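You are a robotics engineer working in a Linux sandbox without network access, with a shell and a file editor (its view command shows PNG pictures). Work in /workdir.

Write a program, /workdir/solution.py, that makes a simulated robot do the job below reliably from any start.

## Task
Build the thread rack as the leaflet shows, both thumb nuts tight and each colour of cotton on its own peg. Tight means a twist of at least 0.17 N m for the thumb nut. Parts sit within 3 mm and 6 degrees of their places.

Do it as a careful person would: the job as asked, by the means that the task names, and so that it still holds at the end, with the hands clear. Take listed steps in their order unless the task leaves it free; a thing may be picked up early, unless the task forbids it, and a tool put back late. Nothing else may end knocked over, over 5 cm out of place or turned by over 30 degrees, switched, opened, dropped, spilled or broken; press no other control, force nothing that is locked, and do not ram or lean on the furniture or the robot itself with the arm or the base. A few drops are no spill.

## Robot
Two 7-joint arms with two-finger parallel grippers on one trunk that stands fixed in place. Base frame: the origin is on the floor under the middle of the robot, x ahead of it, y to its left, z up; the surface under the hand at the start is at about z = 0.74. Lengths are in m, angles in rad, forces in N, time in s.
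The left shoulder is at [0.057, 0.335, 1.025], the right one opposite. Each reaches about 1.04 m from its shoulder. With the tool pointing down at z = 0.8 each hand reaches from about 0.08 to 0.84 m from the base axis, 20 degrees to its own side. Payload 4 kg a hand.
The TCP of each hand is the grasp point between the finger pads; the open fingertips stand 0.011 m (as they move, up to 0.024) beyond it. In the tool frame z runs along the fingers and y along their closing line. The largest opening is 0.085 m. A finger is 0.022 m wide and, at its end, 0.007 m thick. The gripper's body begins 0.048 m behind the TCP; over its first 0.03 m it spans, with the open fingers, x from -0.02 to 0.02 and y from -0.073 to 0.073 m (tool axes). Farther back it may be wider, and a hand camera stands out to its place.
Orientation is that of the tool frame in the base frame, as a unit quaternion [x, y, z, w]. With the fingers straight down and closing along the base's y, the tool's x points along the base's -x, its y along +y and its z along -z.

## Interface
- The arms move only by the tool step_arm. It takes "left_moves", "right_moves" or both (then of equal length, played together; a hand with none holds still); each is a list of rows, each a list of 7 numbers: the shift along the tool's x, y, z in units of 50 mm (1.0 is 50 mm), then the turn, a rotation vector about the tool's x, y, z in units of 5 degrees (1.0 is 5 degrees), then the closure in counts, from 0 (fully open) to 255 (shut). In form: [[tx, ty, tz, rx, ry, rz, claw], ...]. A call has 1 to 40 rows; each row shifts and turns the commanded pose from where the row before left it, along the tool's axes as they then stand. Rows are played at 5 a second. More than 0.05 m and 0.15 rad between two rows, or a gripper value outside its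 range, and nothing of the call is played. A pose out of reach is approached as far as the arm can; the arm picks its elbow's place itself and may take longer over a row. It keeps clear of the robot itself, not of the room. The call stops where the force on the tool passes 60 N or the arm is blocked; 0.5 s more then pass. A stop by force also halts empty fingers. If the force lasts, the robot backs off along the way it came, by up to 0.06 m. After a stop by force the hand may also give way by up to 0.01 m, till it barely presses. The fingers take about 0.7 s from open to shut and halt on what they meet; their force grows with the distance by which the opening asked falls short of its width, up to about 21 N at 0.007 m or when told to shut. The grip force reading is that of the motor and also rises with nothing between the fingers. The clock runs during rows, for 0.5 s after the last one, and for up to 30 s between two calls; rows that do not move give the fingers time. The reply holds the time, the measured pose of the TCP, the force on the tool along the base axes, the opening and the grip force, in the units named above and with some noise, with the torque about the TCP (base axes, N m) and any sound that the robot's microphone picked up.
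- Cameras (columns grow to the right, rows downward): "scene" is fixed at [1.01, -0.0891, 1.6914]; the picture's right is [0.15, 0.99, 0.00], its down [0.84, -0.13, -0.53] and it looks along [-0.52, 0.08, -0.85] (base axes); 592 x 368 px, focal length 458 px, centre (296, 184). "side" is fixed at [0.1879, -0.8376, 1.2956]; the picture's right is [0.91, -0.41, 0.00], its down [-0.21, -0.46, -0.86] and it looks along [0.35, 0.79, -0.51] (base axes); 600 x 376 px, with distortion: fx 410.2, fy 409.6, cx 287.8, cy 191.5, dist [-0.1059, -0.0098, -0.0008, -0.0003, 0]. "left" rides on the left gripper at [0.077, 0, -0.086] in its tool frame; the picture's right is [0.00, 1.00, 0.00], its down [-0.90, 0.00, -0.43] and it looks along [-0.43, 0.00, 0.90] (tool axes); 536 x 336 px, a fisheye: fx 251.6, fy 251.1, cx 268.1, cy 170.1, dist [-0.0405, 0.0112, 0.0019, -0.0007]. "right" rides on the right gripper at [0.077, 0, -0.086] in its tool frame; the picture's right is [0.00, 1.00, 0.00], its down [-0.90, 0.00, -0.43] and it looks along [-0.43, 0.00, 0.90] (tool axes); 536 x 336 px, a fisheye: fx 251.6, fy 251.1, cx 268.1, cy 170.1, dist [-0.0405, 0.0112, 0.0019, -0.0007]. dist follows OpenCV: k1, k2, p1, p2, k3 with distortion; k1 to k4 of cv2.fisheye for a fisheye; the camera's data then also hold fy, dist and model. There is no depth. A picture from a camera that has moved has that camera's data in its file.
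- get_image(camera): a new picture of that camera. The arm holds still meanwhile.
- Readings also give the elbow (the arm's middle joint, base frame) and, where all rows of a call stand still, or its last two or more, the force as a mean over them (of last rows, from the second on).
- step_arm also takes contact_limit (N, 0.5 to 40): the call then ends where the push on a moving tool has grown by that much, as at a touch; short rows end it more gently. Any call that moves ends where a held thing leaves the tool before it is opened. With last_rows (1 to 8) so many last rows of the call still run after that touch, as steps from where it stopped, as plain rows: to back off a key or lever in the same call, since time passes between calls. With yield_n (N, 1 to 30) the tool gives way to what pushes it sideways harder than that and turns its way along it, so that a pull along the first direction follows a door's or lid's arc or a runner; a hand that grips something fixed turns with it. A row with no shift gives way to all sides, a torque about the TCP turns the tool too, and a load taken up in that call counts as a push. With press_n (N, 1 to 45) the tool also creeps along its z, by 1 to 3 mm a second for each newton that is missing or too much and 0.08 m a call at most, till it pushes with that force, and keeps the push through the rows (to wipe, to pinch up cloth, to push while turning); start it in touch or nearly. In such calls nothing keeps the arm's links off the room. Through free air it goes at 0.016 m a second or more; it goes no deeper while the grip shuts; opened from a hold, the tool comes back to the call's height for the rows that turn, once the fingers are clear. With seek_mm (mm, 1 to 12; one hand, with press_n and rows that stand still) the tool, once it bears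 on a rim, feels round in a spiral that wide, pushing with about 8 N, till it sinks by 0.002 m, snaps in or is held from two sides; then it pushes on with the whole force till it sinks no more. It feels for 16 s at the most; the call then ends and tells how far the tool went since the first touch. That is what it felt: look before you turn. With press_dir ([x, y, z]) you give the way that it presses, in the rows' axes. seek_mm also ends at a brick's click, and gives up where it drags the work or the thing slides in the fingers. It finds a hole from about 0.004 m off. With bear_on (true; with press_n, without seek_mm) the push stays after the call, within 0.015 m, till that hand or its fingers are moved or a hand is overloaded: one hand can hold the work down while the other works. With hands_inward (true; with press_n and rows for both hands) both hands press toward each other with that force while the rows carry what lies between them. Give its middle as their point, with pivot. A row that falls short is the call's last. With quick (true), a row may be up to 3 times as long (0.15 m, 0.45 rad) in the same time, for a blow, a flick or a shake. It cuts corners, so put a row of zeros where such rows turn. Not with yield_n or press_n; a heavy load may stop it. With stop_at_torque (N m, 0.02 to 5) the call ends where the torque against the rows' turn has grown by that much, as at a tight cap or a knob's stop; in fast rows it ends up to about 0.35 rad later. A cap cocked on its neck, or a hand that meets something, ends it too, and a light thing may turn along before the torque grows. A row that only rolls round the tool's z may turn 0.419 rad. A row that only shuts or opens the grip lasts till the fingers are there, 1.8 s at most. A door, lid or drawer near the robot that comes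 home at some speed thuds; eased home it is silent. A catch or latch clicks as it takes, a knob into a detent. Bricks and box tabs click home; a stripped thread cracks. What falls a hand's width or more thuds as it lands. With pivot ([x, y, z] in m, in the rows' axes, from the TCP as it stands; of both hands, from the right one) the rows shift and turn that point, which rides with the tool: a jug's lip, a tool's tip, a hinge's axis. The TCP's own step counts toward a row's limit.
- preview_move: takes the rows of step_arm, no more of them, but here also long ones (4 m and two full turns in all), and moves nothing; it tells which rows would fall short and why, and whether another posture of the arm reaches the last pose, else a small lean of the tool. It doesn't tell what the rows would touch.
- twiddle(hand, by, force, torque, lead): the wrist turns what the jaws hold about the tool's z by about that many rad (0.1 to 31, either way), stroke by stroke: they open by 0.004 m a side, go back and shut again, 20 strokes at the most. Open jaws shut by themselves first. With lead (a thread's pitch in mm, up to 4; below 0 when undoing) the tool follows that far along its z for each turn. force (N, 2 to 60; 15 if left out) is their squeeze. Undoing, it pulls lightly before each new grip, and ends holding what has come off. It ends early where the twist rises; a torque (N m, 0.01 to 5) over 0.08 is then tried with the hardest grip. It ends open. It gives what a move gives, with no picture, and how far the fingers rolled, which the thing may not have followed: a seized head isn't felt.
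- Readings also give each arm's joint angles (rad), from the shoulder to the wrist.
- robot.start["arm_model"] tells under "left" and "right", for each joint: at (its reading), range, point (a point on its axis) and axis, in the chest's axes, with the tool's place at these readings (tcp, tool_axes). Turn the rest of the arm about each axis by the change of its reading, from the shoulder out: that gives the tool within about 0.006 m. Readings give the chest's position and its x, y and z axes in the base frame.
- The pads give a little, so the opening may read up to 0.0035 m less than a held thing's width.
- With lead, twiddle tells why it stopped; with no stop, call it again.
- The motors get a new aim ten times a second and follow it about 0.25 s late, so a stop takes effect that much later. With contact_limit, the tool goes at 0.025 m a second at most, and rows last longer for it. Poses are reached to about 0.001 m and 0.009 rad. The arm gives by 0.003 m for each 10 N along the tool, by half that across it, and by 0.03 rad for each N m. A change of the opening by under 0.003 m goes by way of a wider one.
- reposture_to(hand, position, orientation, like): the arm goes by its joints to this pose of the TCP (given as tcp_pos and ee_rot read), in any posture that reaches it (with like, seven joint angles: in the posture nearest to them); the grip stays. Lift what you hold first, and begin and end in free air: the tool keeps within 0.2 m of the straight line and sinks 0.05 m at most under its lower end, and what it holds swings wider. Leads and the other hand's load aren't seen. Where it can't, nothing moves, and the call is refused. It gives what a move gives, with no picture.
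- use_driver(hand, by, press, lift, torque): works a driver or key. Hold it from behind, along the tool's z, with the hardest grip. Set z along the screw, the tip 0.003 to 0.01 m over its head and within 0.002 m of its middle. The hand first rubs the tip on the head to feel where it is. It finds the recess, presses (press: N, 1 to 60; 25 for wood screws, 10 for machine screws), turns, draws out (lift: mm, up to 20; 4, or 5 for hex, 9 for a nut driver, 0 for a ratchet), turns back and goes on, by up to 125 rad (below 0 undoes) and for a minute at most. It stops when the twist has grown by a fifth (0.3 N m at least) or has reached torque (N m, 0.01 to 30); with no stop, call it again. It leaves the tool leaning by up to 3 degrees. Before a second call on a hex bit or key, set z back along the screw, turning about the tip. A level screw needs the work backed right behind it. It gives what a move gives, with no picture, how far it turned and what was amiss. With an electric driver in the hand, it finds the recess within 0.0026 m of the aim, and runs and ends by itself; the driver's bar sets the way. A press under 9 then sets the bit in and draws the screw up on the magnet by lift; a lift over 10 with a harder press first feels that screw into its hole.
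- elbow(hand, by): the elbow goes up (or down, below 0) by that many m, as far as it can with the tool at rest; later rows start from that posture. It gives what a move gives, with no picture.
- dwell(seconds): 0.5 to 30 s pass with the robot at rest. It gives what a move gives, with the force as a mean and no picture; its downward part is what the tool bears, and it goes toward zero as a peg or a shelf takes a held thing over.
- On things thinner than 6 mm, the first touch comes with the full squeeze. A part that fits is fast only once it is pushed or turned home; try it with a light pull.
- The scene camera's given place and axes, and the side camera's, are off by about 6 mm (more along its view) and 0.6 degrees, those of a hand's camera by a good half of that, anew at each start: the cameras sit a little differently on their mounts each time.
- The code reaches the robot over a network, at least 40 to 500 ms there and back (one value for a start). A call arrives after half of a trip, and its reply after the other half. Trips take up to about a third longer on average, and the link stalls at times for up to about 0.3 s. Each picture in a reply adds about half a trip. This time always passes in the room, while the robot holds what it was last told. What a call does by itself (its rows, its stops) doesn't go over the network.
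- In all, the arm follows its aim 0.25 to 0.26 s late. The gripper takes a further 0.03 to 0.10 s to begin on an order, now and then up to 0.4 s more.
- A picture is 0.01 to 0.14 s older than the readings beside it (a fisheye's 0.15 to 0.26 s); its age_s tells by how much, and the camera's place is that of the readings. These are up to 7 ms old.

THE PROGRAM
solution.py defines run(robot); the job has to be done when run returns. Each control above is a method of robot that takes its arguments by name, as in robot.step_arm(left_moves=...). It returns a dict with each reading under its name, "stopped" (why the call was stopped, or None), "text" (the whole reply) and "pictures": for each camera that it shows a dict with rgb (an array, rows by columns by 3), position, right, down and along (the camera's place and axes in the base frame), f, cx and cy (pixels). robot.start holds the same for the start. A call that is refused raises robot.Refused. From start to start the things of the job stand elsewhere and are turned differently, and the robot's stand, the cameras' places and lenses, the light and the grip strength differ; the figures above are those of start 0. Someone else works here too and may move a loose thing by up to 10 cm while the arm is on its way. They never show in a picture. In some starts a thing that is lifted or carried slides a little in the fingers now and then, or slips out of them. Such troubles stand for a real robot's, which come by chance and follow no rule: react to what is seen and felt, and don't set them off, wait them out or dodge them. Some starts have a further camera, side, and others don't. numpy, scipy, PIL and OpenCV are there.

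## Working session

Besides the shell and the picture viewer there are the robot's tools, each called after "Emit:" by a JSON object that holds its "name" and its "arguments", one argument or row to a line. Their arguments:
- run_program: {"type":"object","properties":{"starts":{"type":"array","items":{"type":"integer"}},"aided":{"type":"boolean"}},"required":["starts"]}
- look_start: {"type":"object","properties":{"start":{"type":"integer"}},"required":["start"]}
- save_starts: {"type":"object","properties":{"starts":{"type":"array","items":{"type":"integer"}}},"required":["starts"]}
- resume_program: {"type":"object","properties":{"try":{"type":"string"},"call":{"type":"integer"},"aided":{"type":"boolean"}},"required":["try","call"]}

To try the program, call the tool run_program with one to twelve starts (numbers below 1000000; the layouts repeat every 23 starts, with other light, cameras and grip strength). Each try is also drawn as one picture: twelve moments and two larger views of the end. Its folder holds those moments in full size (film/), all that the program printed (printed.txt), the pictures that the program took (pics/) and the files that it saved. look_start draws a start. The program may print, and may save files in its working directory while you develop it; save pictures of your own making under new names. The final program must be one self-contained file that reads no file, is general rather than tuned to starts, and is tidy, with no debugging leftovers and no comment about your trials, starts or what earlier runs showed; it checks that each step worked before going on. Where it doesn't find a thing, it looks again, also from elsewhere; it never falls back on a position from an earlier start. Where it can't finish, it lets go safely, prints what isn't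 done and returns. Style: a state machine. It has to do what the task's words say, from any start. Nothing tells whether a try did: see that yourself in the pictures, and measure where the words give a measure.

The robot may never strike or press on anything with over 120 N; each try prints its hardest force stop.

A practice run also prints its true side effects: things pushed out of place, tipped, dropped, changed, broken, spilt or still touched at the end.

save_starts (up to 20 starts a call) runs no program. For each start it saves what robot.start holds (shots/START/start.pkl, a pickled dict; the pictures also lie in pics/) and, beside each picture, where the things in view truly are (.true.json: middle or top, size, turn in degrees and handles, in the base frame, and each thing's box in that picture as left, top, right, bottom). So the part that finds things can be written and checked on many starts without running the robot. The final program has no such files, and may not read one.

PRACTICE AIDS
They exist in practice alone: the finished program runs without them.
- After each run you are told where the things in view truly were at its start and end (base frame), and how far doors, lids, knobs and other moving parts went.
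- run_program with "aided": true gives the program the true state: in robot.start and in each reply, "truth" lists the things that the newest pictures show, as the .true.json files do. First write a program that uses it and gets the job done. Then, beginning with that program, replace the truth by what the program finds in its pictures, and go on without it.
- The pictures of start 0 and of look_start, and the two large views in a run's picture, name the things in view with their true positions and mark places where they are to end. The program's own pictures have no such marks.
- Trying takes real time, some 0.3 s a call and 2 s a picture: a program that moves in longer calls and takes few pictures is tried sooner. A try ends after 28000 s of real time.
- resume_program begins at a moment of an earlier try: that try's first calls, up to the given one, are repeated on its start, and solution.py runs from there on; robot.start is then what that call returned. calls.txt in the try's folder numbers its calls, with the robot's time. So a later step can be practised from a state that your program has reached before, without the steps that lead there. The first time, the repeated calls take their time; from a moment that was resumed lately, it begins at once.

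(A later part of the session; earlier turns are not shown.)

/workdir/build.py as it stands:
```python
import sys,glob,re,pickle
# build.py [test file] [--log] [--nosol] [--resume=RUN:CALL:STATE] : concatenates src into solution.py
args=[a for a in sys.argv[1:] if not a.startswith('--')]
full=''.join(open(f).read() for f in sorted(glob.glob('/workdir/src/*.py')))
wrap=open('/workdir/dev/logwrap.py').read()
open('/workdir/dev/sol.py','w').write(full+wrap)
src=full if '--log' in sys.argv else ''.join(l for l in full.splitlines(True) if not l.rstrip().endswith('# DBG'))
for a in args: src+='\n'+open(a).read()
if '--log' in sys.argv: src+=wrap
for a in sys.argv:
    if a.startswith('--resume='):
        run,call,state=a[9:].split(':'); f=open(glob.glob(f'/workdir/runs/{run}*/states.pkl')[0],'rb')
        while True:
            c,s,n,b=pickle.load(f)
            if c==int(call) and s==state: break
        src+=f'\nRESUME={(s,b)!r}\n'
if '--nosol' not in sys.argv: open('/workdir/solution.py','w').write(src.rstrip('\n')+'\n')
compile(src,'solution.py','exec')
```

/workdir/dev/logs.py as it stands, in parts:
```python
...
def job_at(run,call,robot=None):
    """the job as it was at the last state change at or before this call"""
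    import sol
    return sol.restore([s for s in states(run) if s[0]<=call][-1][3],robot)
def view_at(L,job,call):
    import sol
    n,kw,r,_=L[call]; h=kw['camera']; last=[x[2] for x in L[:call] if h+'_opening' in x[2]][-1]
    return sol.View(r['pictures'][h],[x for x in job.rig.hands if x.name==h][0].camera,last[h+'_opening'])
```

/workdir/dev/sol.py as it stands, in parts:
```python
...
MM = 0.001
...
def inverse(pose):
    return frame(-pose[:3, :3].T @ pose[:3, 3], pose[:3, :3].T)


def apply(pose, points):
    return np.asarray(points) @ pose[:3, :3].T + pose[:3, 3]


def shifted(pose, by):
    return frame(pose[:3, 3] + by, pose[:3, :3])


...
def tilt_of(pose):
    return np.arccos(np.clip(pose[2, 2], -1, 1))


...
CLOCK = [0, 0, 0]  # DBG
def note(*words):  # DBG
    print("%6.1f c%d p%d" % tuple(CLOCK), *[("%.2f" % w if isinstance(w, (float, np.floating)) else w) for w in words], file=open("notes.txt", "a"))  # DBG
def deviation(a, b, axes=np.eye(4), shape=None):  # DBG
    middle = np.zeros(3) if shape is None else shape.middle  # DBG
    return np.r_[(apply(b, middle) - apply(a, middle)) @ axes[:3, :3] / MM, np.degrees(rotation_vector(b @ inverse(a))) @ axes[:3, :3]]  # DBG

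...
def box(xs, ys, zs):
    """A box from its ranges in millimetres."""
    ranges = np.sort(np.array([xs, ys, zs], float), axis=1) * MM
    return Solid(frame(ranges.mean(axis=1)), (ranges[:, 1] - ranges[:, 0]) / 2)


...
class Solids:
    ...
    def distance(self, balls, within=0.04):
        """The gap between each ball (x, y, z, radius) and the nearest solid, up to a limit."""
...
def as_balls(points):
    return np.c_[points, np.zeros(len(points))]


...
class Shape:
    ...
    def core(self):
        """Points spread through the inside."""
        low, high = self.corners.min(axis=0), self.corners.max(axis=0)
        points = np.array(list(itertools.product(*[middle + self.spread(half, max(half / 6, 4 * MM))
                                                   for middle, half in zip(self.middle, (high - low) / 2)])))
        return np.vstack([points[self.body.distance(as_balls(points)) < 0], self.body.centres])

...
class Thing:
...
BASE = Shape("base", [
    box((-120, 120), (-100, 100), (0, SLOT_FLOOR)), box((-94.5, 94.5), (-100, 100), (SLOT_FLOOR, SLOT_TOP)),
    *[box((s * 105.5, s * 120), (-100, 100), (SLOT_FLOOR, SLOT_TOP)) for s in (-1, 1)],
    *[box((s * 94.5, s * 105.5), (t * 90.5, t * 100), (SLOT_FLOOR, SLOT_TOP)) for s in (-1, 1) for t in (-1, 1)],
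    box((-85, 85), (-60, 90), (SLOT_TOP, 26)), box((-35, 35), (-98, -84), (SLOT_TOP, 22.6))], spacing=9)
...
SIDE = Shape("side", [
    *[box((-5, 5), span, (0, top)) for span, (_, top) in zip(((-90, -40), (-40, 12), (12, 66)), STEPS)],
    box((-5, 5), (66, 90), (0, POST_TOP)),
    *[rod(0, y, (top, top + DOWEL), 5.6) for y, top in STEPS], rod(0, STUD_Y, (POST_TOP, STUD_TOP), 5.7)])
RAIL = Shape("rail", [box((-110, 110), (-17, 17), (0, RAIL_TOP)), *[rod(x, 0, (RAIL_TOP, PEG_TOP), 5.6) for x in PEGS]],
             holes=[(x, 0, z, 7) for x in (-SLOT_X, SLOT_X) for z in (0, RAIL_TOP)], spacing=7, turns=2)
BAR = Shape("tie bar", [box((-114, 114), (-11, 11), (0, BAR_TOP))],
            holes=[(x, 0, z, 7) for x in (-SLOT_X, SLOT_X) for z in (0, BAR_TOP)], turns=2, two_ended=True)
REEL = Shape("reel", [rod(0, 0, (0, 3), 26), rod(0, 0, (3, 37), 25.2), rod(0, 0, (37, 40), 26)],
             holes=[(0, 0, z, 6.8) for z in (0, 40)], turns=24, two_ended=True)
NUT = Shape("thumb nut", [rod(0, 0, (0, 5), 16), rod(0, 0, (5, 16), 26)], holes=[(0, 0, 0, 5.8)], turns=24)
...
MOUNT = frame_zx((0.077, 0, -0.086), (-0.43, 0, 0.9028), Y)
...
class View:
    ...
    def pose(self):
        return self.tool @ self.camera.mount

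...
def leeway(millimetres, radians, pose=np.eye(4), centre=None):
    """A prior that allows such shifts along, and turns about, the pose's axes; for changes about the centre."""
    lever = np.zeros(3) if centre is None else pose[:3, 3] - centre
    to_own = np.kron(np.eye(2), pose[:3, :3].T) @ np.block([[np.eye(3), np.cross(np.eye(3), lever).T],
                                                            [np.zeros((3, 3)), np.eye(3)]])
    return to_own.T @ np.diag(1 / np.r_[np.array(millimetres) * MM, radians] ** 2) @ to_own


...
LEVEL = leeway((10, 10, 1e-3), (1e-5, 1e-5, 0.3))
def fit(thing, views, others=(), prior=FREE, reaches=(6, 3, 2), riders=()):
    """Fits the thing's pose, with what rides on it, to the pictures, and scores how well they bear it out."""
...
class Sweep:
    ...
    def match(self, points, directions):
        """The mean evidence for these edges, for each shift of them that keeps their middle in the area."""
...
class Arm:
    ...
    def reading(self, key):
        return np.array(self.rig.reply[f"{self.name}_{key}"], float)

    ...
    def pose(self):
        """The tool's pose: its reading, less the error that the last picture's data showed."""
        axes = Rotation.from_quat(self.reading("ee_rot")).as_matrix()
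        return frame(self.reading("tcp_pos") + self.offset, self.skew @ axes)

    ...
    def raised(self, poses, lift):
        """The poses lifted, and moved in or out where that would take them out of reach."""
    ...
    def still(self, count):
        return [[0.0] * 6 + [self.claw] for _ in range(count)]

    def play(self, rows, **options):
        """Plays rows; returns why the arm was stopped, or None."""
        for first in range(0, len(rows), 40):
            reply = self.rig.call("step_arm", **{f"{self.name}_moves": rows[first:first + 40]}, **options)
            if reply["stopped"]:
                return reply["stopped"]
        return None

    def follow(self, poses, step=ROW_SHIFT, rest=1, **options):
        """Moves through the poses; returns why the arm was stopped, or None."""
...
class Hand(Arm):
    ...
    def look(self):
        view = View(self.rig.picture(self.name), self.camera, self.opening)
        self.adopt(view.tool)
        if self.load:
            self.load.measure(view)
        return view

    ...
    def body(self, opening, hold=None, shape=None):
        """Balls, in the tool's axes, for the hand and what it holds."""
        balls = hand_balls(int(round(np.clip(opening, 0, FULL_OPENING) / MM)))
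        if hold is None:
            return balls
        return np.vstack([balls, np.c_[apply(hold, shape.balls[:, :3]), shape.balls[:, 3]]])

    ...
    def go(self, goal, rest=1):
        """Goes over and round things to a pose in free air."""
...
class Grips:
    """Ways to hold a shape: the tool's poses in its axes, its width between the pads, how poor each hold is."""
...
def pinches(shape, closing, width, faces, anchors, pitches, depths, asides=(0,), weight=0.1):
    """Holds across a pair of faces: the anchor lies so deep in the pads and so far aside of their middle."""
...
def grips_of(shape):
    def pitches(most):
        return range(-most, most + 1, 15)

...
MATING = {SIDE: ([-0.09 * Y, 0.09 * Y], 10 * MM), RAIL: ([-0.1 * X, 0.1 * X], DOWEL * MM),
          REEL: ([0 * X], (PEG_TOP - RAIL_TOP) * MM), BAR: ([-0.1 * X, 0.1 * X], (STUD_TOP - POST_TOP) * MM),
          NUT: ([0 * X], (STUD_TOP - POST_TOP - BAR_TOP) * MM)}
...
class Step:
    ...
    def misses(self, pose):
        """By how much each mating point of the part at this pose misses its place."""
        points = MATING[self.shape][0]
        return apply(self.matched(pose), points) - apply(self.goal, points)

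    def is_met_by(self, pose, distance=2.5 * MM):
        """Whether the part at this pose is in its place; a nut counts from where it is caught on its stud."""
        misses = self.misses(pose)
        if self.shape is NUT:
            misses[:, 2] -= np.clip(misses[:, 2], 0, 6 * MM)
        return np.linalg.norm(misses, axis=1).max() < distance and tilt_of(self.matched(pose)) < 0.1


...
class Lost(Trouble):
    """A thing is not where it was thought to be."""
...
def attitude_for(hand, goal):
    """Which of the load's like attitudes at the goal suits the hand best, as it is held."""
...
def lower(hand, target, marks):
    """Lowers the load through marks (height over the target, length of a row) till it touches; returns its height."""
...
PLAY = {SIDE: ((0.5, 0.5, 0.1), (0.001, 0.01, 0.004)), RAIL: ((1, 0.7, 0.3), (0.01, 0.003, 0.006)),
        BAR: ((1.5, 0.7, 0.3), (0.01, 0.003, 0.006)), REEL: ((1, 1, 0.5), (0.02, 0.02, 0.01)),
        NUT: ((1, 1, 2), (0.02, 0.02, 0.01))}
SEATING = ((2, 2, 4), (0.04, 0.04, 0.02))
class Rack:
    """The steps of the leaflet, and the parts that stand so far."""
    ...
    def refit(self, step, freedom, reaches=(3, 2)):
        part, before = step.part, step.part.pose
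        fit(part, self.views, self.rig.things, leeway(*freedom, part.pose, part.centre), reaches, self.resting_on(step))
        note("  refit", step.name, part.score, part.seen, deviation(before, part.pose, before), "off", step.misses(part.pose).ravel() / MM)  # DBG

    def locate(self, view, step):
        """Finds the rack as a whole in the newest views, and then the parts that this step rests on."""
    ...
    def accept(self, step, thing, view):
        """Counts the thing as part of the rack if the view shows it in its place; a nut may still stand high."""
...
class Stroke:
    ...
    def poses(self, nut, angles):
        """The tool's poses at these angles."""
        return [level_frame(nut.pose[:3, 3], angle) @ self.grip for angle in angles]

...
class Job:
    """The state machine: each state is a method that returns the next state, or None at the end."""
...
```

View /workdir/v/a.png

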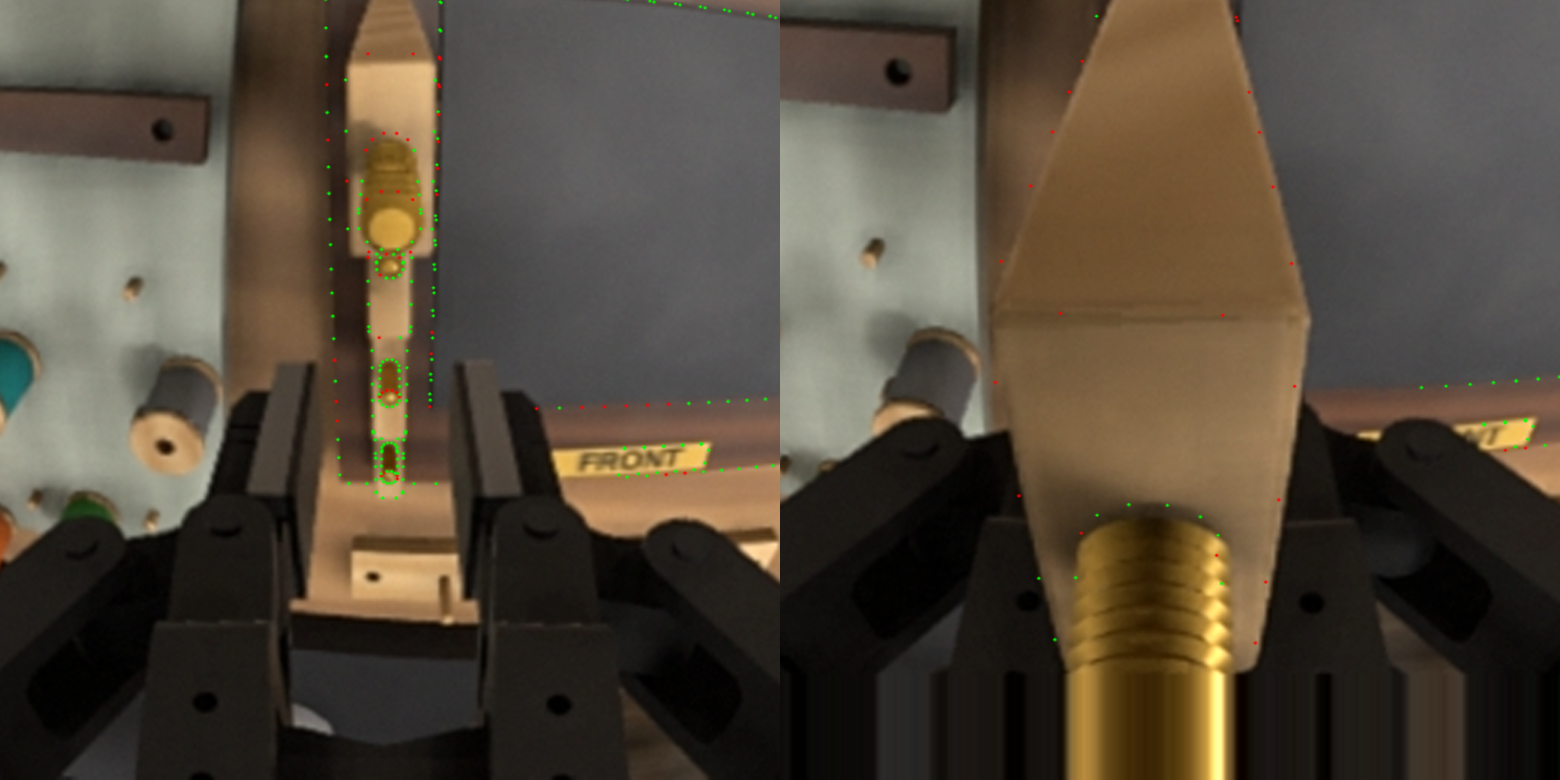

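```bash
cd /workdir
cat > dev/ed.py <<'E'
def sub(f,a,b,n=1):
    f='/workdir/src/'+[x for x in __import__('os').listdir('/workdir/src') if x.startswith(f)][0]
    s=open(f).read(); assert s.count(a)>=1,(f,a); open(f,'w').write(s.replace(a,b) if n==0 else s.replace(a,b,n))
def between(f,a,b,new):
    """replaces from the start of a up to (not including) b"""
    f='/workdir/src/'+[x for x in __import__('os').listdir('/workdir/src') if x.startswith(f)][0]
    s=open(f).read(); i=s.index(a); j=len(s) if b is None else s.index(b,i+1); open(f,'w').write(s[:i]+new+s[j:])
E
cd dev && python3 - <<'E'
from ed import *
between('60','        if min(len(patch) for patch in patches) < 4:','@functools.lru_cache','''        bite = min(np.minimum(tip - patch[:, 2], 11 * MM - np.abs(patch[:, 0])).max(initial=0) for patch in patches)
        if bite < 3 * MM or shape.body.distance(np.c_[apply(pose, hand[:, :3]), hand[:, 3]]).min() < 3 * MM:
            continue
        if shape.body.distance(as_balls(apply(pose, MOUNT[None, :3, 3]))).min() < 0.04:
            continue
        spread = max(min(np.sqrt(patch.var(axis=0).sum()) for patch in patches), 0.1 * MM)
        lever = np.linalg.norm((apply(pose, patches[0].mean(axis=0)) - shape.core.mean(axis=0))[:2])
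        if lever * weight < 25 * spread:
            yield pose, width * MM, (6 * MM / spread + lever * (weight / 11 / spread + 8)
                                     + 3 * np.exp((3 * MM - bite) / (2 * MM)))


''')
between('60','        anchors = [(0, -78, 24)','    return Grips(*(np.array','''        anchors = [(0, -78, 24), (0, -55, 24), (0, -26, 46), (0, 0, 46), (0, 10, 52), (0, 26, 72), (0, 78, 60), (0, 78, 140)]
        holds = [hold for way in (-1, 1) for hold in (
            *pinches(SIDE, way * X, 10, plates, anchors, pitches(90), (2, 7, 14), weight=1.3),
            *pinches(SIDE, way * Y, 24, [box((-5, 5), (78, 78), (104, 160))], [(0, 78, 135)], pitches(135),
                     (-6, -3, 0, 3, 10), weight=2.0))]
''')
between('70','    def accept(self','# ------','''    def accept(self, step, thing, view):
        """Counts the thing as part of the rack if the view shows it in its place; a nut may still stand high."""
        self.views, step.part, thing.placed = [], thing, True
        thing.pose = shifted(step.goal, (step.shape is NUT) * step.misses(thing.pose)[0, 2] * Z)
        self.locate(view, step)
        astray = fit(Thing(thing.shape, thing.pose), [view], [other for other in self.rig.things if other is not thing],
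                     leeway(*SEATING, thing.pose, thing.centre))
        self.refit(step, PLAY[step.shape])
        note("  astray", astray.score, step.misses(astray.pose).ravel() / MM)  # DBG
        if astray.score > thing.score + 0.05 and step.misses(astray.pose)[:, 2].max() > 2 * MM:
            thing.pose, thing.score = astray.pose, astray.score
        if thing.score < 0.28 or not step.is_met_by(thing.pose):
            step.part, thing.placed = None, False
            raise Lost(thing, "does not sit in its place")


''')
E
cat > t7.py <<'E'
rng=np.random.default_rng(0)
def seek(hand,press=6,mm=3):
    stopped=hand.play(hand.still(5),press_n=press,seek_mm=mm,press_dir=(-hand.pose[2,:3]).tolist()); hand.aim=hand.pose
    return [l for l in hand.rig.reply['text'].split('\n') if not re.match(r"(left|right|time|chest)[_ ]",l)]
def insert(self,hand,step):
    load, depth = hand.load, MATING[step.shape][1]
    attitude = attitude_for(hand, step.goal)
    target=lambda: step.goal @ attitude @ inverse(load.hold)
    self.views = []
    hand.go(hand.raised(shifted(target(), depth * Z)[None], 0.03)[0])
    self.locate(hand.look(), step)
    lower(hand, target(), [(depth + 0.02, 5 * MM), (depth + 5 * MM, 5 * MM)])
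    if step.name=='left side':
        for k in range(5):
            hand.follow([shifted(target(),(depth+(9 if k%2 else 4)*MM)*Z)],3*MM); raw=hand.reading('tcp_pos')
            for j in range(4):
                v=hand.look(); b=fit(Thing(BASE,self.steps[0].part.pose),[v],[],LEVEL)
                note('TIMING',k,j,(v.tool[:3,3]-raw)/MM,deviation(self.steps[0].part.pose,b.pose),b.score)
            hand.play(hand.still(1)); note('TIMING after',(hand.reading('tcp_pos')-raw)/MM)
    self.locate(hand.look(), step)
    n=(6 if step.shape is SIDE else 2)
    for k in range(n+4):
        off=np.r_[rng.normal(0,.7*MM,2),0]*(0<k<n)
        aim=shifted(target(),off); t0=CLOCK[0]
        hand.follow([shifted(aim,(depth+2*MM)*Z)],3*MM)
        txt=seek(hand); h=hand.pose[2,3]-aim[2,3]
        note('SEEK',step.name,off/MM,'%.0fs'%(CLOCK[0]-t0),deviation(target(),hand.pose),hand.force,txt)
        hand.look(); note('in?',step.misses(load.thing.pose).ravel()/MM)
        if k>=n-1 and h<depth-4*MM: return
        hand.follow([shifted(hand.aim,(depth+5*MM-h)*Z)],3*MM); self.locate(hand.look(),step)
    raise SystemExit
Rack.insert=insert
_choose=Job.choose
def choose(self):
    if self.step.name=='grey reel': return None
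    return _choose(self)
Job.choose=choose
def recovery(self,t): note('TROUBLE',t); return None
Job.recovery=recovery
E
cd .. && python3 build.py dev/t7.py --log --resume=014_start7:107:plan && cd dev && python3 q16.py 7 1 && python3 - <<'E'
from vt import *
for sh in (SIDE,RAIL,BAR,NUT,REEL):
    g=grips_of(sh)
    print(sh.name,[(g.poses[i,:3,3].round(4)*1000,round(np.degrees(np.pi-tilt_of(g.poses[i]))),g.poses[i,:2,0].round(),round(g.costs[i],2)) for i in np.argsort(g.costs)[:3]])
E
```

```text
[('reel', 174), ('thumb nut', 360), ('rail', 351), ('tie bar', 342), ('side', 385)] 1.3047871589660645
7 5s left side r 2.8 p15 | right side r 1.9 p15 | bottom rail r 2.8 p0 | middle rail r 2.7 p0 | top rail r 3.9 p15 | white r 1.9 p0 | grey r 2.5 p15 | brown r 1.9 p0 | black r 3.7 p30 | green r 2.8 p15 | teal r 2.6 p0 | blue r 3.9 p15 | purple r 2.5 p0 | red r 2.1 p0 | orange r 3.4 p15 | yellow r 3.0 p0 | pink r 2.4 p0 | tie bar r 3.3 p0 | left thumb nut r 3.7 p0 | right thumb nut r 3.7 p0
1 8s left side l 4.8 p60 (2.0s) via[ 0.59 -0.04  0.74] t0 | left side r 1.9 p15 | right side l 6.4 p60 via[0.54 0.34 0.76] t0 | right side l 2.3 p0 | bottom rail r 2.5 p22 | middle rail r 3.3 p30 | top rail r 7.0 p45 | white l 2.0 p0 | grey l 2.1 p0 | brown l 2.1 p0 | black r 2.9 p30 | green r 4.6 p15 | teal l 2.9 p15 | blue l 3.2 p15 | purple l 2.5 p15 | red l 2.3 p15 | orange l 2.5 p15 | yellow l 2.5 p15 | pink l 2.7 p13 | tie bar l 3.3 p0 | left thumb nut r 3.8 p0 | right thumb nut l 5.1 p15
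side [(array([ 0. , 23.2, 82.4]), 15, array([ 0., -1.]), np.float64(0.68)), (array([ 0. , 20.6, 81.3]), 30, array([ 0., -1.]), np.float64(0.68)), (array([ 0. , 18.4, 79.6]), 45, array([ 0., -1.]), np.float64(0.69))]
rail [(array([12.3,  0. , 18.3]), 45, array([-1.,  0.]), np.float64(0.92)), (array([18.6,  0. , 16.7]), 60, array([-1.,  0.]), np.float64(0.94)), (array([-8.7,  0. , 21.1]), 30, array([-1.,  0.]), np.float64(0.96))]
tie bar [(array([13.,  0., 18.]), 45, array([-1.,  0.]), np.float64(0.95)), (array([ 0. ,  0. , 23.4]), 0, array([-1.,  0.]), np.float64(0.98)), (array([ 9.2,  0. , 21. ]), 30, array([-1.,  0.]), np.float64(0.99))]
thumb nut [(array([-8.3,  0. , -2.7]), 135, array([1., 0.]), np.float64(2.05)), (array([ 8.3,  0. , -2.7]), 135, array([1., 0.]), np.float64(2.05)), (array([ 8.3,  0. , 23.7]), 45, array([-1.,  0.]), np.float64(2.05))]
reel [(array([-7.2,  0. , 35.2]), 45, array([-1.,  0.]), np.float64(0.91)), (array([ 7.2,  0. , 35.2]), 45, array([-1.,  0.]), np.float64(0.91)), (array([-5.1,  0. , 36.8]), 30, array([-1.,  0.]), np.float64(0.92))]
```

Emit:
{"name": "resume_program", "arguments": {
  "try": "014_start7",
  "call": 107,
  "aided": true
}}

```text
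start 7: the program ran to its end; ended at 435 s after 82 calls; force stops 0; side effects: tr side1 is still touched; picture: runs/015_start7/film.png
truly, at the start (base frame, m): rack base middle [0.423, -0.473, 0.753], turned -84.0 degrees; red cotton reel middle [0.603, -0.173, 0.76], turned -89.0 degrees; orange cotton reel middle [0.249, -0.194, 0.776], turned 11.0 degrees; yellow cotton reel middle [0.283, -0.153, 0.776], turned 178.0 degrees; pink cotton reel middle [0.569, -0.258, 0.76], turned -104.0 degrees; green cotton reel middle [0.268, -0.252, 0.776], turned -79.0 degrees; teal cotton reel middle [0.348, -0.224, 0.776], turned 151.0 degrees; blue cotton reel middle [0.229, -0.148, 0.76], turned 144.0 degrees; purple cotton reel middle [0.26, -0.053, 0.76], turned 143.0 degrees; white cotton reel middle [0.526, -0.083, 0.776], turned 97.0 degrees; grey cotton reel middle [0.347, -0.302, 0.776], turned 65.0 degrees; brown cotton reel middle [0.521, -0.247, 0.776], turned -72.0 degrees; black cotton reel middle [0.214, -0.259, 0.76], turned 80.0 degrees; dark tie bar middle [0.45, -0.195, 0.761], turned -90.0 degrees; stepped side middle [0.469, -0.784, 0.836], turned 171.0 degrees; stepped side middle [0.525, -0.793, 0.836], turned 171.0 degrees
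truly, at the end (base frame, m): rack base middle [0.423, -0.472, 0.753], turned -84.0 degrees; red cotton reel middle [0.603, -0.173, 0.76], turned -89.0 degrees; orange cotton reel middle [0.249, -0.194, 0.776], turned 11.0 degrees; yellow cotton reel middle [0.283, -0.153, 0.776], turned 178.0 degrees; pink cotton reel middle [0.569, -0.258, 0.76], turned -104.0 degrees; green cotton reel middle [0.268, -0.252, 0.776], turned -79.0 degrees; teal cotton reel middle [0.348, -0.224, 0.776], turned 151.0 degrees; blue cotton reel middle [0.229, -0.148, 0.76], turned 144.0 degrees; purple cotton reel middle [0.26, -0.053, 0.76], turned 143.0 degrees; white cotton reel middle [0.526, -0.083, 0.776], turned 97.0 degrees; grey cotton reel middle [0.347, -0.302, 0.776], turned 65.0 degrees; brown cotton reel middle [0.521, -0.247, 0.776], turned -72.0 degrees; black cotton reel middle [0.214, -0.259, 0.76], turned 80.0 degrees; dark tie bar middle [0.45, -0.195, 0.761], turned -90.0 degrees; stepped side middle [0.417, -0.461, 0.771], turned -35.0 degrees; stepped side middle [0.434, -0.573, 0.882], turned -83.0 degrees
```

```bash
cd /workdir && cut -c8-330 runs/015_start7/notes.txt | grep -v "== " | awk '!(/hold|confirm base/ && NR>14 && NR<45)'
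```

```text
c0 p0 plan left side right 2.78 pitch 14.86 grip [  0.   73.4 157.1] from [ 468.4 -783.6  836.3] stop None
c3 p1 confirm side 0.53 164 [-0.   0.2  0.   0.  -0.  -0.2]
c4 p1 down None [-0.9 -2.4 -0.5 -0.1  0.2 -0.3] [-0.8  0.1 -0.3]
c5 p1 shut 9.90 [-0.4 -0.3  0.5]
c7 p2 hold side firm 0.53 129 [-0.5  0.3  0.3  0.1 -0.  -0. ] loose 0.53 [-1.6  0.3  1.2  0.1 -0.1 -0. ]
c9 p3 hold side firm 0.66 130 [-0.9  0.3  0.1  0.1  0.4  0.1] loose 0.66 [-0.9  0.3 -0.   0.1  0.5  0.1]
c9 p3 confirm base 0.75 218 [ 0.1  0.3  0.  -0.  -0.   0.1]
c10 p3 lower None [ 0.6 -1.3 14.2  0.1 -0.1  0.1] [-0.3 -0.6 -1.1] [ 1. -3. -2.]
c12 p4 hold side firm 0.65 128 [-0.3  0.2  0.1  0.1 -0.1  0.1] loose 0.66 [-0.7  0.2 -0.2  0.1  0.5  0.1]
c12 p4 TIMING 0 0 [-0.6  0.4 -0.2] [-0.1 -0.2  0.  -0.  -0.   0.1] 0.72
c13 p5 hold side firm 0.66 128 [-0.4  0.2  0.1  0.1 -0.1  0.1] loose 0.66 [-0.7  0.2 -0.3  0.1  0.5  0.1]
c13 p5 TIMING 0 1 [-0.5  0.4 -0.1] [-0.  -0.3  0.  -0.  -0.   0.1] 0.72
c14 p6 hold side firm 0.66 130 [-0.4  0.2  0.2  0.2 -0.1  0.1] loose 0.67 [-0.7  0.2 -0.2  0.1  0.5  0.1]
c14 p6 TIMING 0 2 [-0.5  0.4 -0.1] [-0.  -0.3  0.  -0.  -0.   0. ] 0.72
c15 p7 TIMING 0 3 [-0.5  0.4 -0.1] [-0.  -0.3  0.  -0.  -0.   0.1] 0.71
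c16 p7 TIMING after [-0.1  0.   0. ]
c18 p8 TIMING 1 0 [-0.6  0.4 -0.5] [ 0.1  0.  -0.   0.  -0.   0. ] 0.70
c19 p9 TIMING 1 1 [-0.6  0.4 -0.5] [ 0.2 -0.1 -0.   0.  -0.   0. ] 0.69
c20 p10 TIMING 1 2 [-0.6  0.3 -0.4] [ 0.2 -0.1 -0.   0.  -0.   0. ] 0.69
c21 p11 TIMING 1 3 [-0.6  0.3 -0.5] [ 0.2 -0.1 -0.   0.  -0.   0.1] 0.69
c22 p11 TIMING after [ 0.   0.  -0.1]
c24 p12 TIMING 2 0 [-0.5  0.4 -0.4] [-0.  -0.3 -0.   0.  -0.   0.1] 0.71
c25 p13 TIMING 2 1 [-0.5  0.3 -0.2] [-0.1 -0.2 -0.   0.  -0.   0.1] 0.69
c26 p14 TIMING 2 2 [-0.5  0.3 -0.3] [-0.1 -0.2 -0.   0.  -0.   0.1] 0.70
c27 p15 TIMING 2 3 [-0.5  0.3 -0.3] [-0.1 -0.2 -0.   0.  -0.   0.1] 0.70
c28 p15 TIMING after [ 0.  -0.1  0.2]
c30 p16 TIMING 3 0 [-0.4  0.3 -0.7] [-0.1 -0.2 -0.   0.  -0.  -0. ] 0.68
c31 p17 TIMING 3 1 [-0.4  0.3 -0.7] [-0.1 -0.3  0.   0.  -0.   0. ] 0.68
c32 p18 TIMING 3 2 [-0.4  0.3 -0.6] [-0.1 -0.4  0.   0.  -0.   0. ] 0.68
c33 p19 TIMING 3 3 [-0.4  0.3 -0.6] [-0.1 -0.4  0.   0.  -0.  -0. ] 0.69
c34 p19 TIMING after [ 0.   0.1 -0.2]
c36 p20 hold side firm 0.66 128 [-0.3  0.2  0.2  0.2 -0.1  0.1] loose 0.68 [-0.9  0.2 -0.1  0.2  0.5  0.1]
c36 p20 TIMING 4 0 [-0.4  0.4 -0.5] [ 0.  -0.2 -0.   0.  -0.  -0.1] 0.67
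c37 p21 hold side firm 0.65 128 [-0.4  0.2  0.2  0.2 -0.1  0.1] loose 0.67 [-0.7  0.2 -0.2  0.1  0.5  0.1]
c37 p21 TIMING 4 1 [-0.5  0.4 -0.5] [ 0.1 -0.3 -0.   0.  -0.  -0.1] 0.66
c38 p22 hold side firm 0.66 130 [-0.4  0.2  0.2  0.1 -0.1  0.1] loose 0.68 [-0.8  0.2 -0.1  0.2  0.5  0.1]
c38 p22 TIMING 4 2 [-0.5  0.4 -0.6] [ 0.1 -0.2 -0.   0.  -0.  -0.1] 0.65
c39 p23 hold side firm 0.65 130 [-0.4  0.2  0.2  0.1 -0.1  0.1] loose 0.66 [-0.9  0.2 -0.1  0.1  0.5  0.1]
c39 p23 TIMING 4 3 [-0.5  0.4 -0.6] [ 0.1 -0.2 -0.   0.   0.  -0.1] 0.66
c40 p23 TIMING after [0.  0.  0.1]
c41 p24 hold side firm 0.65 129 [-0.4  0.2  0.2  0.1 -0.1  0.1] loose 0.67 [-0.8  0.2 -0.2  0.1  0.5  0.1]
c41 p24 confirm base 0.66 210 [ 0.1 -0.2 -0.   0.  -0.  -0.1]
c43 p24 SEEK left side [ 0. -0.  0.] 21s [ 0.5 -1.3 -2.2  0.2 -0.5 -0.9] [ 0.1 -0.   4.6] ['the right tool went since the first touch: [0.0008, -0.0015, -0.0007]']
c44 p25 hold side firm 0.66 123 [-2.   1.1 -1.6  0.3 -0.6 -0.4] loose 0.67 [-2.8  1.1 -1.   0.3 -0.7 -0.4]
c44 p25 in? [-1.6  0.2 -0.9 -1.4 -1.2 -1.3]
c46 p26 hold side firm 0.65 129 [-0.5  0.5 -0.6  0.2 -0.3 -0.1] loose 0.67 [-0.5  0.5 -1.4  0.1  0.3 -0. ]
c46 p26 confirm base 0.69 214 [-0.3  0.3 -0.   0.  -0.   0.1]
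c48 p26 SEEK left side [0.4 0.1 0. ] 21s [-1.5 -0.6 -2.8 -0.1 -0.6  0.7] [0.2 0.6 4.7] ['the right tool went since the first touch: [-0.0013, 0.0005, -0.0009]']
c49 p27 hold side firm 0.68 129 [-1.4 -0.5 -2.   0.3 -1.2  0.6] loose 0.68 [-1.5 -0.5 -1.9  0.2 -1.2  0.6]
c49 p27 in? [-2.2 -0.9 -1.4 -2.3 -0.4 -2.2]
c51 p28 hold side firm 0.66 129 [-0.1  0.4  0.4  0.2  0.6  0. ] loose 0.66 [ 0.1  0.4  0.2  0.2  0.6 -0. ]
c51 p28 confirm base 0.72 213 [-0.1 -0.1 -0.   0.  -0.   0.1]
c53 p28 SEEK left side [-0.4  0.3  0. ] 7s [ 5.3  0.9 -1.9 -0.1  1.6 -0.1] [3.1 0.5 2.9] ['the right tool went since the first touch: [0.0059, 0.0002, -0.0074]', 'stopped in row 5 (right hand): it sank and bears again, or is held from two sides; the commanded pose is now the measured one']
c54 p29 hold side firm 0.67 129 [-1.9  0.5 -1.5  0.  -1.  -0. ] loose 0.69 [-3.3  0.5 -0.3 -0.1 -1.   0. ]
c54 p29 in? [-3.  -0.6  6.6 -3.2 -1.  -3.1]
c56 p30 hold side firm 0.65 129 [-1.2  0.4 -1.8  0.1 -0.9  0. ] loose 0.68 [-0.5  0.4 -3.2  0.  -0.3  0.1]
c56 p30 confirm base 0.71 211 [-0.2  0.  -0.   0.   0.   0. ]
c58 p30 SEEK left side [0.9 0.7 0. ] 20s [ 2.6  2.   6.5 -0.4  0.2 -0.9] [-0.5 -0.4  5. ] ['the right tool went since the first touch: [0.0011, 0.001, -0.001]']
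c59 p31 hold side firm 0.56 115 [ 0.1  1.3 -0.5 -0.1 -0.4 -0.5] loose 0.57 [ 0.2  1.3 -0.6 -0.1 -0.4 -0.5]
c59 p31 in? [ 4.7  0.8  5.9  4.9 -0.7  6.5]
c61 p32 hold side firm 0.61 129 [-0.1  0.5 -0.3  0.  -0.3 -0. ] loose 0.60 [ 0.4  0.5 -0.6  0.  -0.2 -0. ]
c61 p32 confirm base 0.72 209 [ 0.2  0.1 -0.   0.   0.  -0.2]
c63 p32 SEEK left side [-0.5 -0.9  0. ] 20s [-1.   1.9  4.7 -0.2 -0.8  1.2] [-0.5 -0.7  5. ] ['the right tool went since the first touch: [-0.0018, 0.0015, -0.0013]']
c64 p33 hold side firm 0.58 129 [ 0.3 -0.1 -0.  -0.2 -0.   0.3] loose 0.57 [ 1.6 -0.1 -1.1 -0.2  0.   0.3]
c64 p33 in? [ 2.4 -0.4  1.8  2.2  1.7  5.1]
c66 p34 hold side firm 0.57 130 [ 0.8  1.1  1.9 -0.4  1.1 -0.3] loose 0.53 [ 2.5  1.   0.6  0.1  1.2 -0.6]
c66 p34 confirm base 0.68 212 [ 0.1  0.1 -0.   0.  -0.   0.1]
c68 p34 SEEK left side [-0.4  0.   0. ] 20s [-4.6  2.8  4.4  0.2  0.4  0.2] [ 0.1 -0.1  4.8] ['the right tool went since the first touch: [-0.0039, 0.002, -0.0009]']
c69 p35 hold side firm 0.58 130 [-0.4  0.5 -0.2 -0.2 -0.1  0. ] loose 0.58 [ 1.3  0.5 -1.9 -0.2  0.2  0.1]
c69 p35 in? [-9.5  3.6  9.5 -9.6  3.7  4.4]
c73 p36 confirm base 0.54 475 [-0.2  0.  -0.   0.   0.  -0.3]
c73 p36   refit left side 0.33 183 [-0.1 -0.   0.  -0.   0.1  0. ] off [-0.   0.1  0.  -0.   0.1 -0. ]
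c73 p36   astray 0.35 [-0.1  0.3  0.8 -0.2  0.7  0.5]
c73 p36 plan right side right 1.41 pitch 14.85 grip [ 0.  23.2 82.4] from [ 524.6 -792.6  836.3] stop None
c75 p37 confirm side 0.64 204 [ 0.3  0.2  0.  -0.   0.  -0. ]
c77 p37 down None [ 0.7  1.1  1.5 -0.1 -0.  -0.4] [0.2 0.1 0.3]
c78 p37 shut 10.00 [-0.9  0.2  0.3]
c80 p38 hold side firm 0.58 134 [ 0.5  0.8 -0.1  0.5 -0.7  0.1] loose 0.59 [ 0.8  0.8 -0.2  0.6 -1.1  0.1]
c82 p39 hold side firm 0.60 134 [ 0.4  0.8 -0.4  0.5 -0.6  0. ] loose 0.60 [ 0.7  0.8 -0.6  0.5 -1.   0. ]
c82 p39 confirm base 0.27 373 [-0.2 -0.5 -0.  -0.  -0.   0.2]
c82 p39 TROUBLE the base is not where it was
```

```bash
cd /workdir && awk '$1>954 && $1<1060' runs/014_start7/printed.txt | grep -v "== " | cut -c8-170 | head -48
```

```text
c550 p202 lower None [ 0.3  0.3 20.4 -0.2  0.1  0. ] [ 0.   0.  -1.1] [-2.  2.  3.]
c551 p203 hold rail firm 0.52 185 [-0.4  0.4  0.2 -0.3 -0.1  0.1] loose 0.50 [ 0.2  0.5 -0.9  0.  -0.6  0.1]
c551 p203 confirm base 0.67 545 [ 0.2  0.1 -0.   0.  -0.   0. ]
c551 p203   refit left side 0.45 84 [-0.  -0.1  0.   0.  -0.2 -0.1] off [-1.   0.9 -1.2 -1.   0.4 -1.7]
c551 p203   refit right side 0.55 150 [-0.4 -0.1  0.  -0.   0.  -0.3] off [-0.6  0.1 -1.3 -0.5 -0.6 -2. ]
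c552 p203 peck [0. 0. 0.] [ 0.5 -0.1 18.1 -0.2  0.2  0. ]
c553 p203 lower stopped in row 14 (right hand) [-0.1  0.2  2.   0.1 -0.1 -0.1] [0.3 0.9 0.7] [-4.  0. -1.]
c554 p204 hold rail firm 0.54 185 [-0.4  0.4  0.3 -0.2 -0.1  0.1] loose 0.53 [-0.4  0.4  0.2 -0.3 -0.2  0.1]
c554 p204 in? [ 0.1  0.6  2.  -0.   0.6  1.6]
c557 p205 confirm base 0.64 849 [ 0.   0.1 -0.  -0.  -0.   0. ]
c557 p205   refit left side 0.43 83 [ 0.2  0.  -0.   0.   0.3 -0.1] off [-1.   0.8 -1.2 -0.9  0.1 -1.7]
c557 p205   refit right side 0.56 91 [-0.1  0.   0.  -0.  -0.  -0.1] off [-0.6  0.4 -1.3 -0.5 -0.6 -1.9]
c557 p205   refit top rail 0.65 200 [ 0.3  0.2  1.7  0.2 -0.  -0.1] off [0.3 0.1 1.6 0.  0.1 1.7]
c557 p205 plan white reel right 1.27 pitch 0.00 grip [ 0.   0.  38.2] from [525.8 -82.7 776. ] stop None
c559 p206 confirm white reel 0.56 103 [ 0.2  0.1  0.   0.  -0.  -0. ]
c560 p206 down None [-0.7 -0.2  0.9  0.1 -0.1  0. ] [ 0.3 -0.2  0.3]
c561 p206 shut 25.70 [0.4 0.1 0.2]
c563 p207 hold white reel firm 0.53 76 [-0.3  0.1  0.4  0.6 -0.6  0. ] loose 0.53 [-0.8  0.1  0.9  0.6 -0.9  0. ]
c565 p208 hold white reel firm 0.54 75 [-0.6  0.3  0.7  0.5 -0.8  0. ] loose 0.54 [-1.1  0.3  1.4  0.6 -0.9  0. ]
c565 p208 confirm base 0.64 610 [ 0.9 -0.4  0.   0.  -0.   0.5]
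c565 p208   refit top rail 0.71 126 [ 0.   0.1  0.1 -0.2 -0.   0.1] off [0.2 0.1 1.7 0.2 0.1 1.8]
c566 p208 lower None [ 0.3  0.6 26.  -0.1 -0.2  0.2] [ 0.7  0.7 -1. ] [-2.  6.  0.]
c567 p209 hold white reel firm 0.53 75 [-0.6  0.3  0.7  0.2 -0.8  0. ] loose 0.54 [-1.1  0.3  1.4  0.4 -1.   0. ]
c567 p209 confirm base 0.63 504 [-0.3  0.3 -0.   0.  -0.  -0.5]
c567 p209   refit top rail 0.72 186 [-0.1  0.1  0.  -0.1 -0.   0.3] off [-0.1  0.2  1.6  0.8  0.3  1.9]
c568 p209 peck [0. 0. 0.] [ 0.2  0.3 25.7 -0.1 -0.1 -0.2]
c569 p209 lower stopped in row 3 (right hand): [ 0.3  0.2 25.7  0.  -0.1 -0.2] [-0.4 -0.3  0.4] [-1.  0.  4.]
c571 p210 hold white reel firm 0.52 78 [-0.6  0.3  0.7  0.2 -0.8  0. ] loose 0.53 [-1.1  0.3  1.3  0.3 -0.9  0. ]
c571 p210 confirm base 0.63 487 [-0.1 -0.1 -0.  -0.  -0.   0. ]
c571 p210   refit top rail 0.73 124 [-0.1 -0.  -0.   0.1 -0.1 -0.3] off [0.3 0.3 1.4 0.3 0.3 2. ]
c572 p210 peck [0. 0. 0.] [ 0.5  0.1 25.9  0.2  0.1  0.1]
c573 p210 lower stopped in row 3 (right hand): [ 0.5  0.1 25.9  0.3  0.2  0.1] [ 0.1 -0.6  0.6] [1. 1. 0.]
c575 p211 hold white reel firm 0.51 78 [-0.6  0.4  0.7  0.2 -0.8  0. ] loose 0.53 [-1.1  0.3  1.3  0.3 -0.9  0. ]
c575 p211 confirm base 0.64 495 [ 0.  0. -0.  0. -0. -0.]
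c575 p211   refit top rail 0.74 122 [ 0.1 -0.1 -0.   0.1 -0.  -0. ] off [0.3 0.2 1.3 0.2 0.2 2. ]
c576 p211 peck [0.6 0.7 0. ] [ 0.1  0.1 26.1 -0.4  0.1  0.1]
c577 p211 lower stopped in row 3 (right hand): [-0.4  0.1 26.1 -0.4  0.2  0.1] [-0.4 -0.3  0.1] [ 0.  2. -1.]
c579 p212 hold white reel firm 0.52 76 [-0.6  0.3  0.7  0.2 -0.9  0. ] loose 0.53 [-1.   0.3  1.2  0.3 -1.   0. ]
c579 p212 confirm base 0.64 502 [-0.1  0.1 -0.   0.  -0.  -0. ]
c579 p212   refit top rail 0.75 120 [ 0.   0.  -0.   0.1 -0.   0. ] off [0.3 0.2 1.2 0.2 0.2 2.1]
c580 p212 peck [-0.5  0.7  0. ] [ 0.4 -0.5 25.6  0.1 -0.3  0.2]
c581 p212 lower stopped in row 3 (right hand): [-0.1 -0.7 25.3  0.  -0.2  0.1] [-1.  -0.2 -0.3] [ 0.  3. -1.]
c583 p213 hold white reel firm 0.52 76 [-0.6  0.3  0.7  0.2 -0.8  0. ] loose 0.53 [-1.1  0.3  1.3  0.3 -1.   0. ]
c583 p213 confirm base 0.63 506 [ 0.2 -0.2 -0.   0.  -0.  -0. ]
c583 p213   refit top rail 0.73 126 [-0.1 -0.1 -0.   0.1 -0.   0. ] off [0.2 0.3 1.1 0.2 0.3 2.1]
c584 p213 peck [-0.9 -0.2  0. ] [-0.1  1.  25.7  0.1 -0.3  0.1]
c585 p213 lower stopped in row 3 (right hand): [ 0.4  0.5 25.7  0.1 -0.3  0.1] [0.3 0.1 0.3] [1. 1. 1.]
c587 p214 hold white reel firm 0.52 78 [-0.6  0.4  0.7  0.2 -0.8  0. ] loose 0.54 [-1.1  0.3  1.4  0.4 -0.9  0. ]
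```

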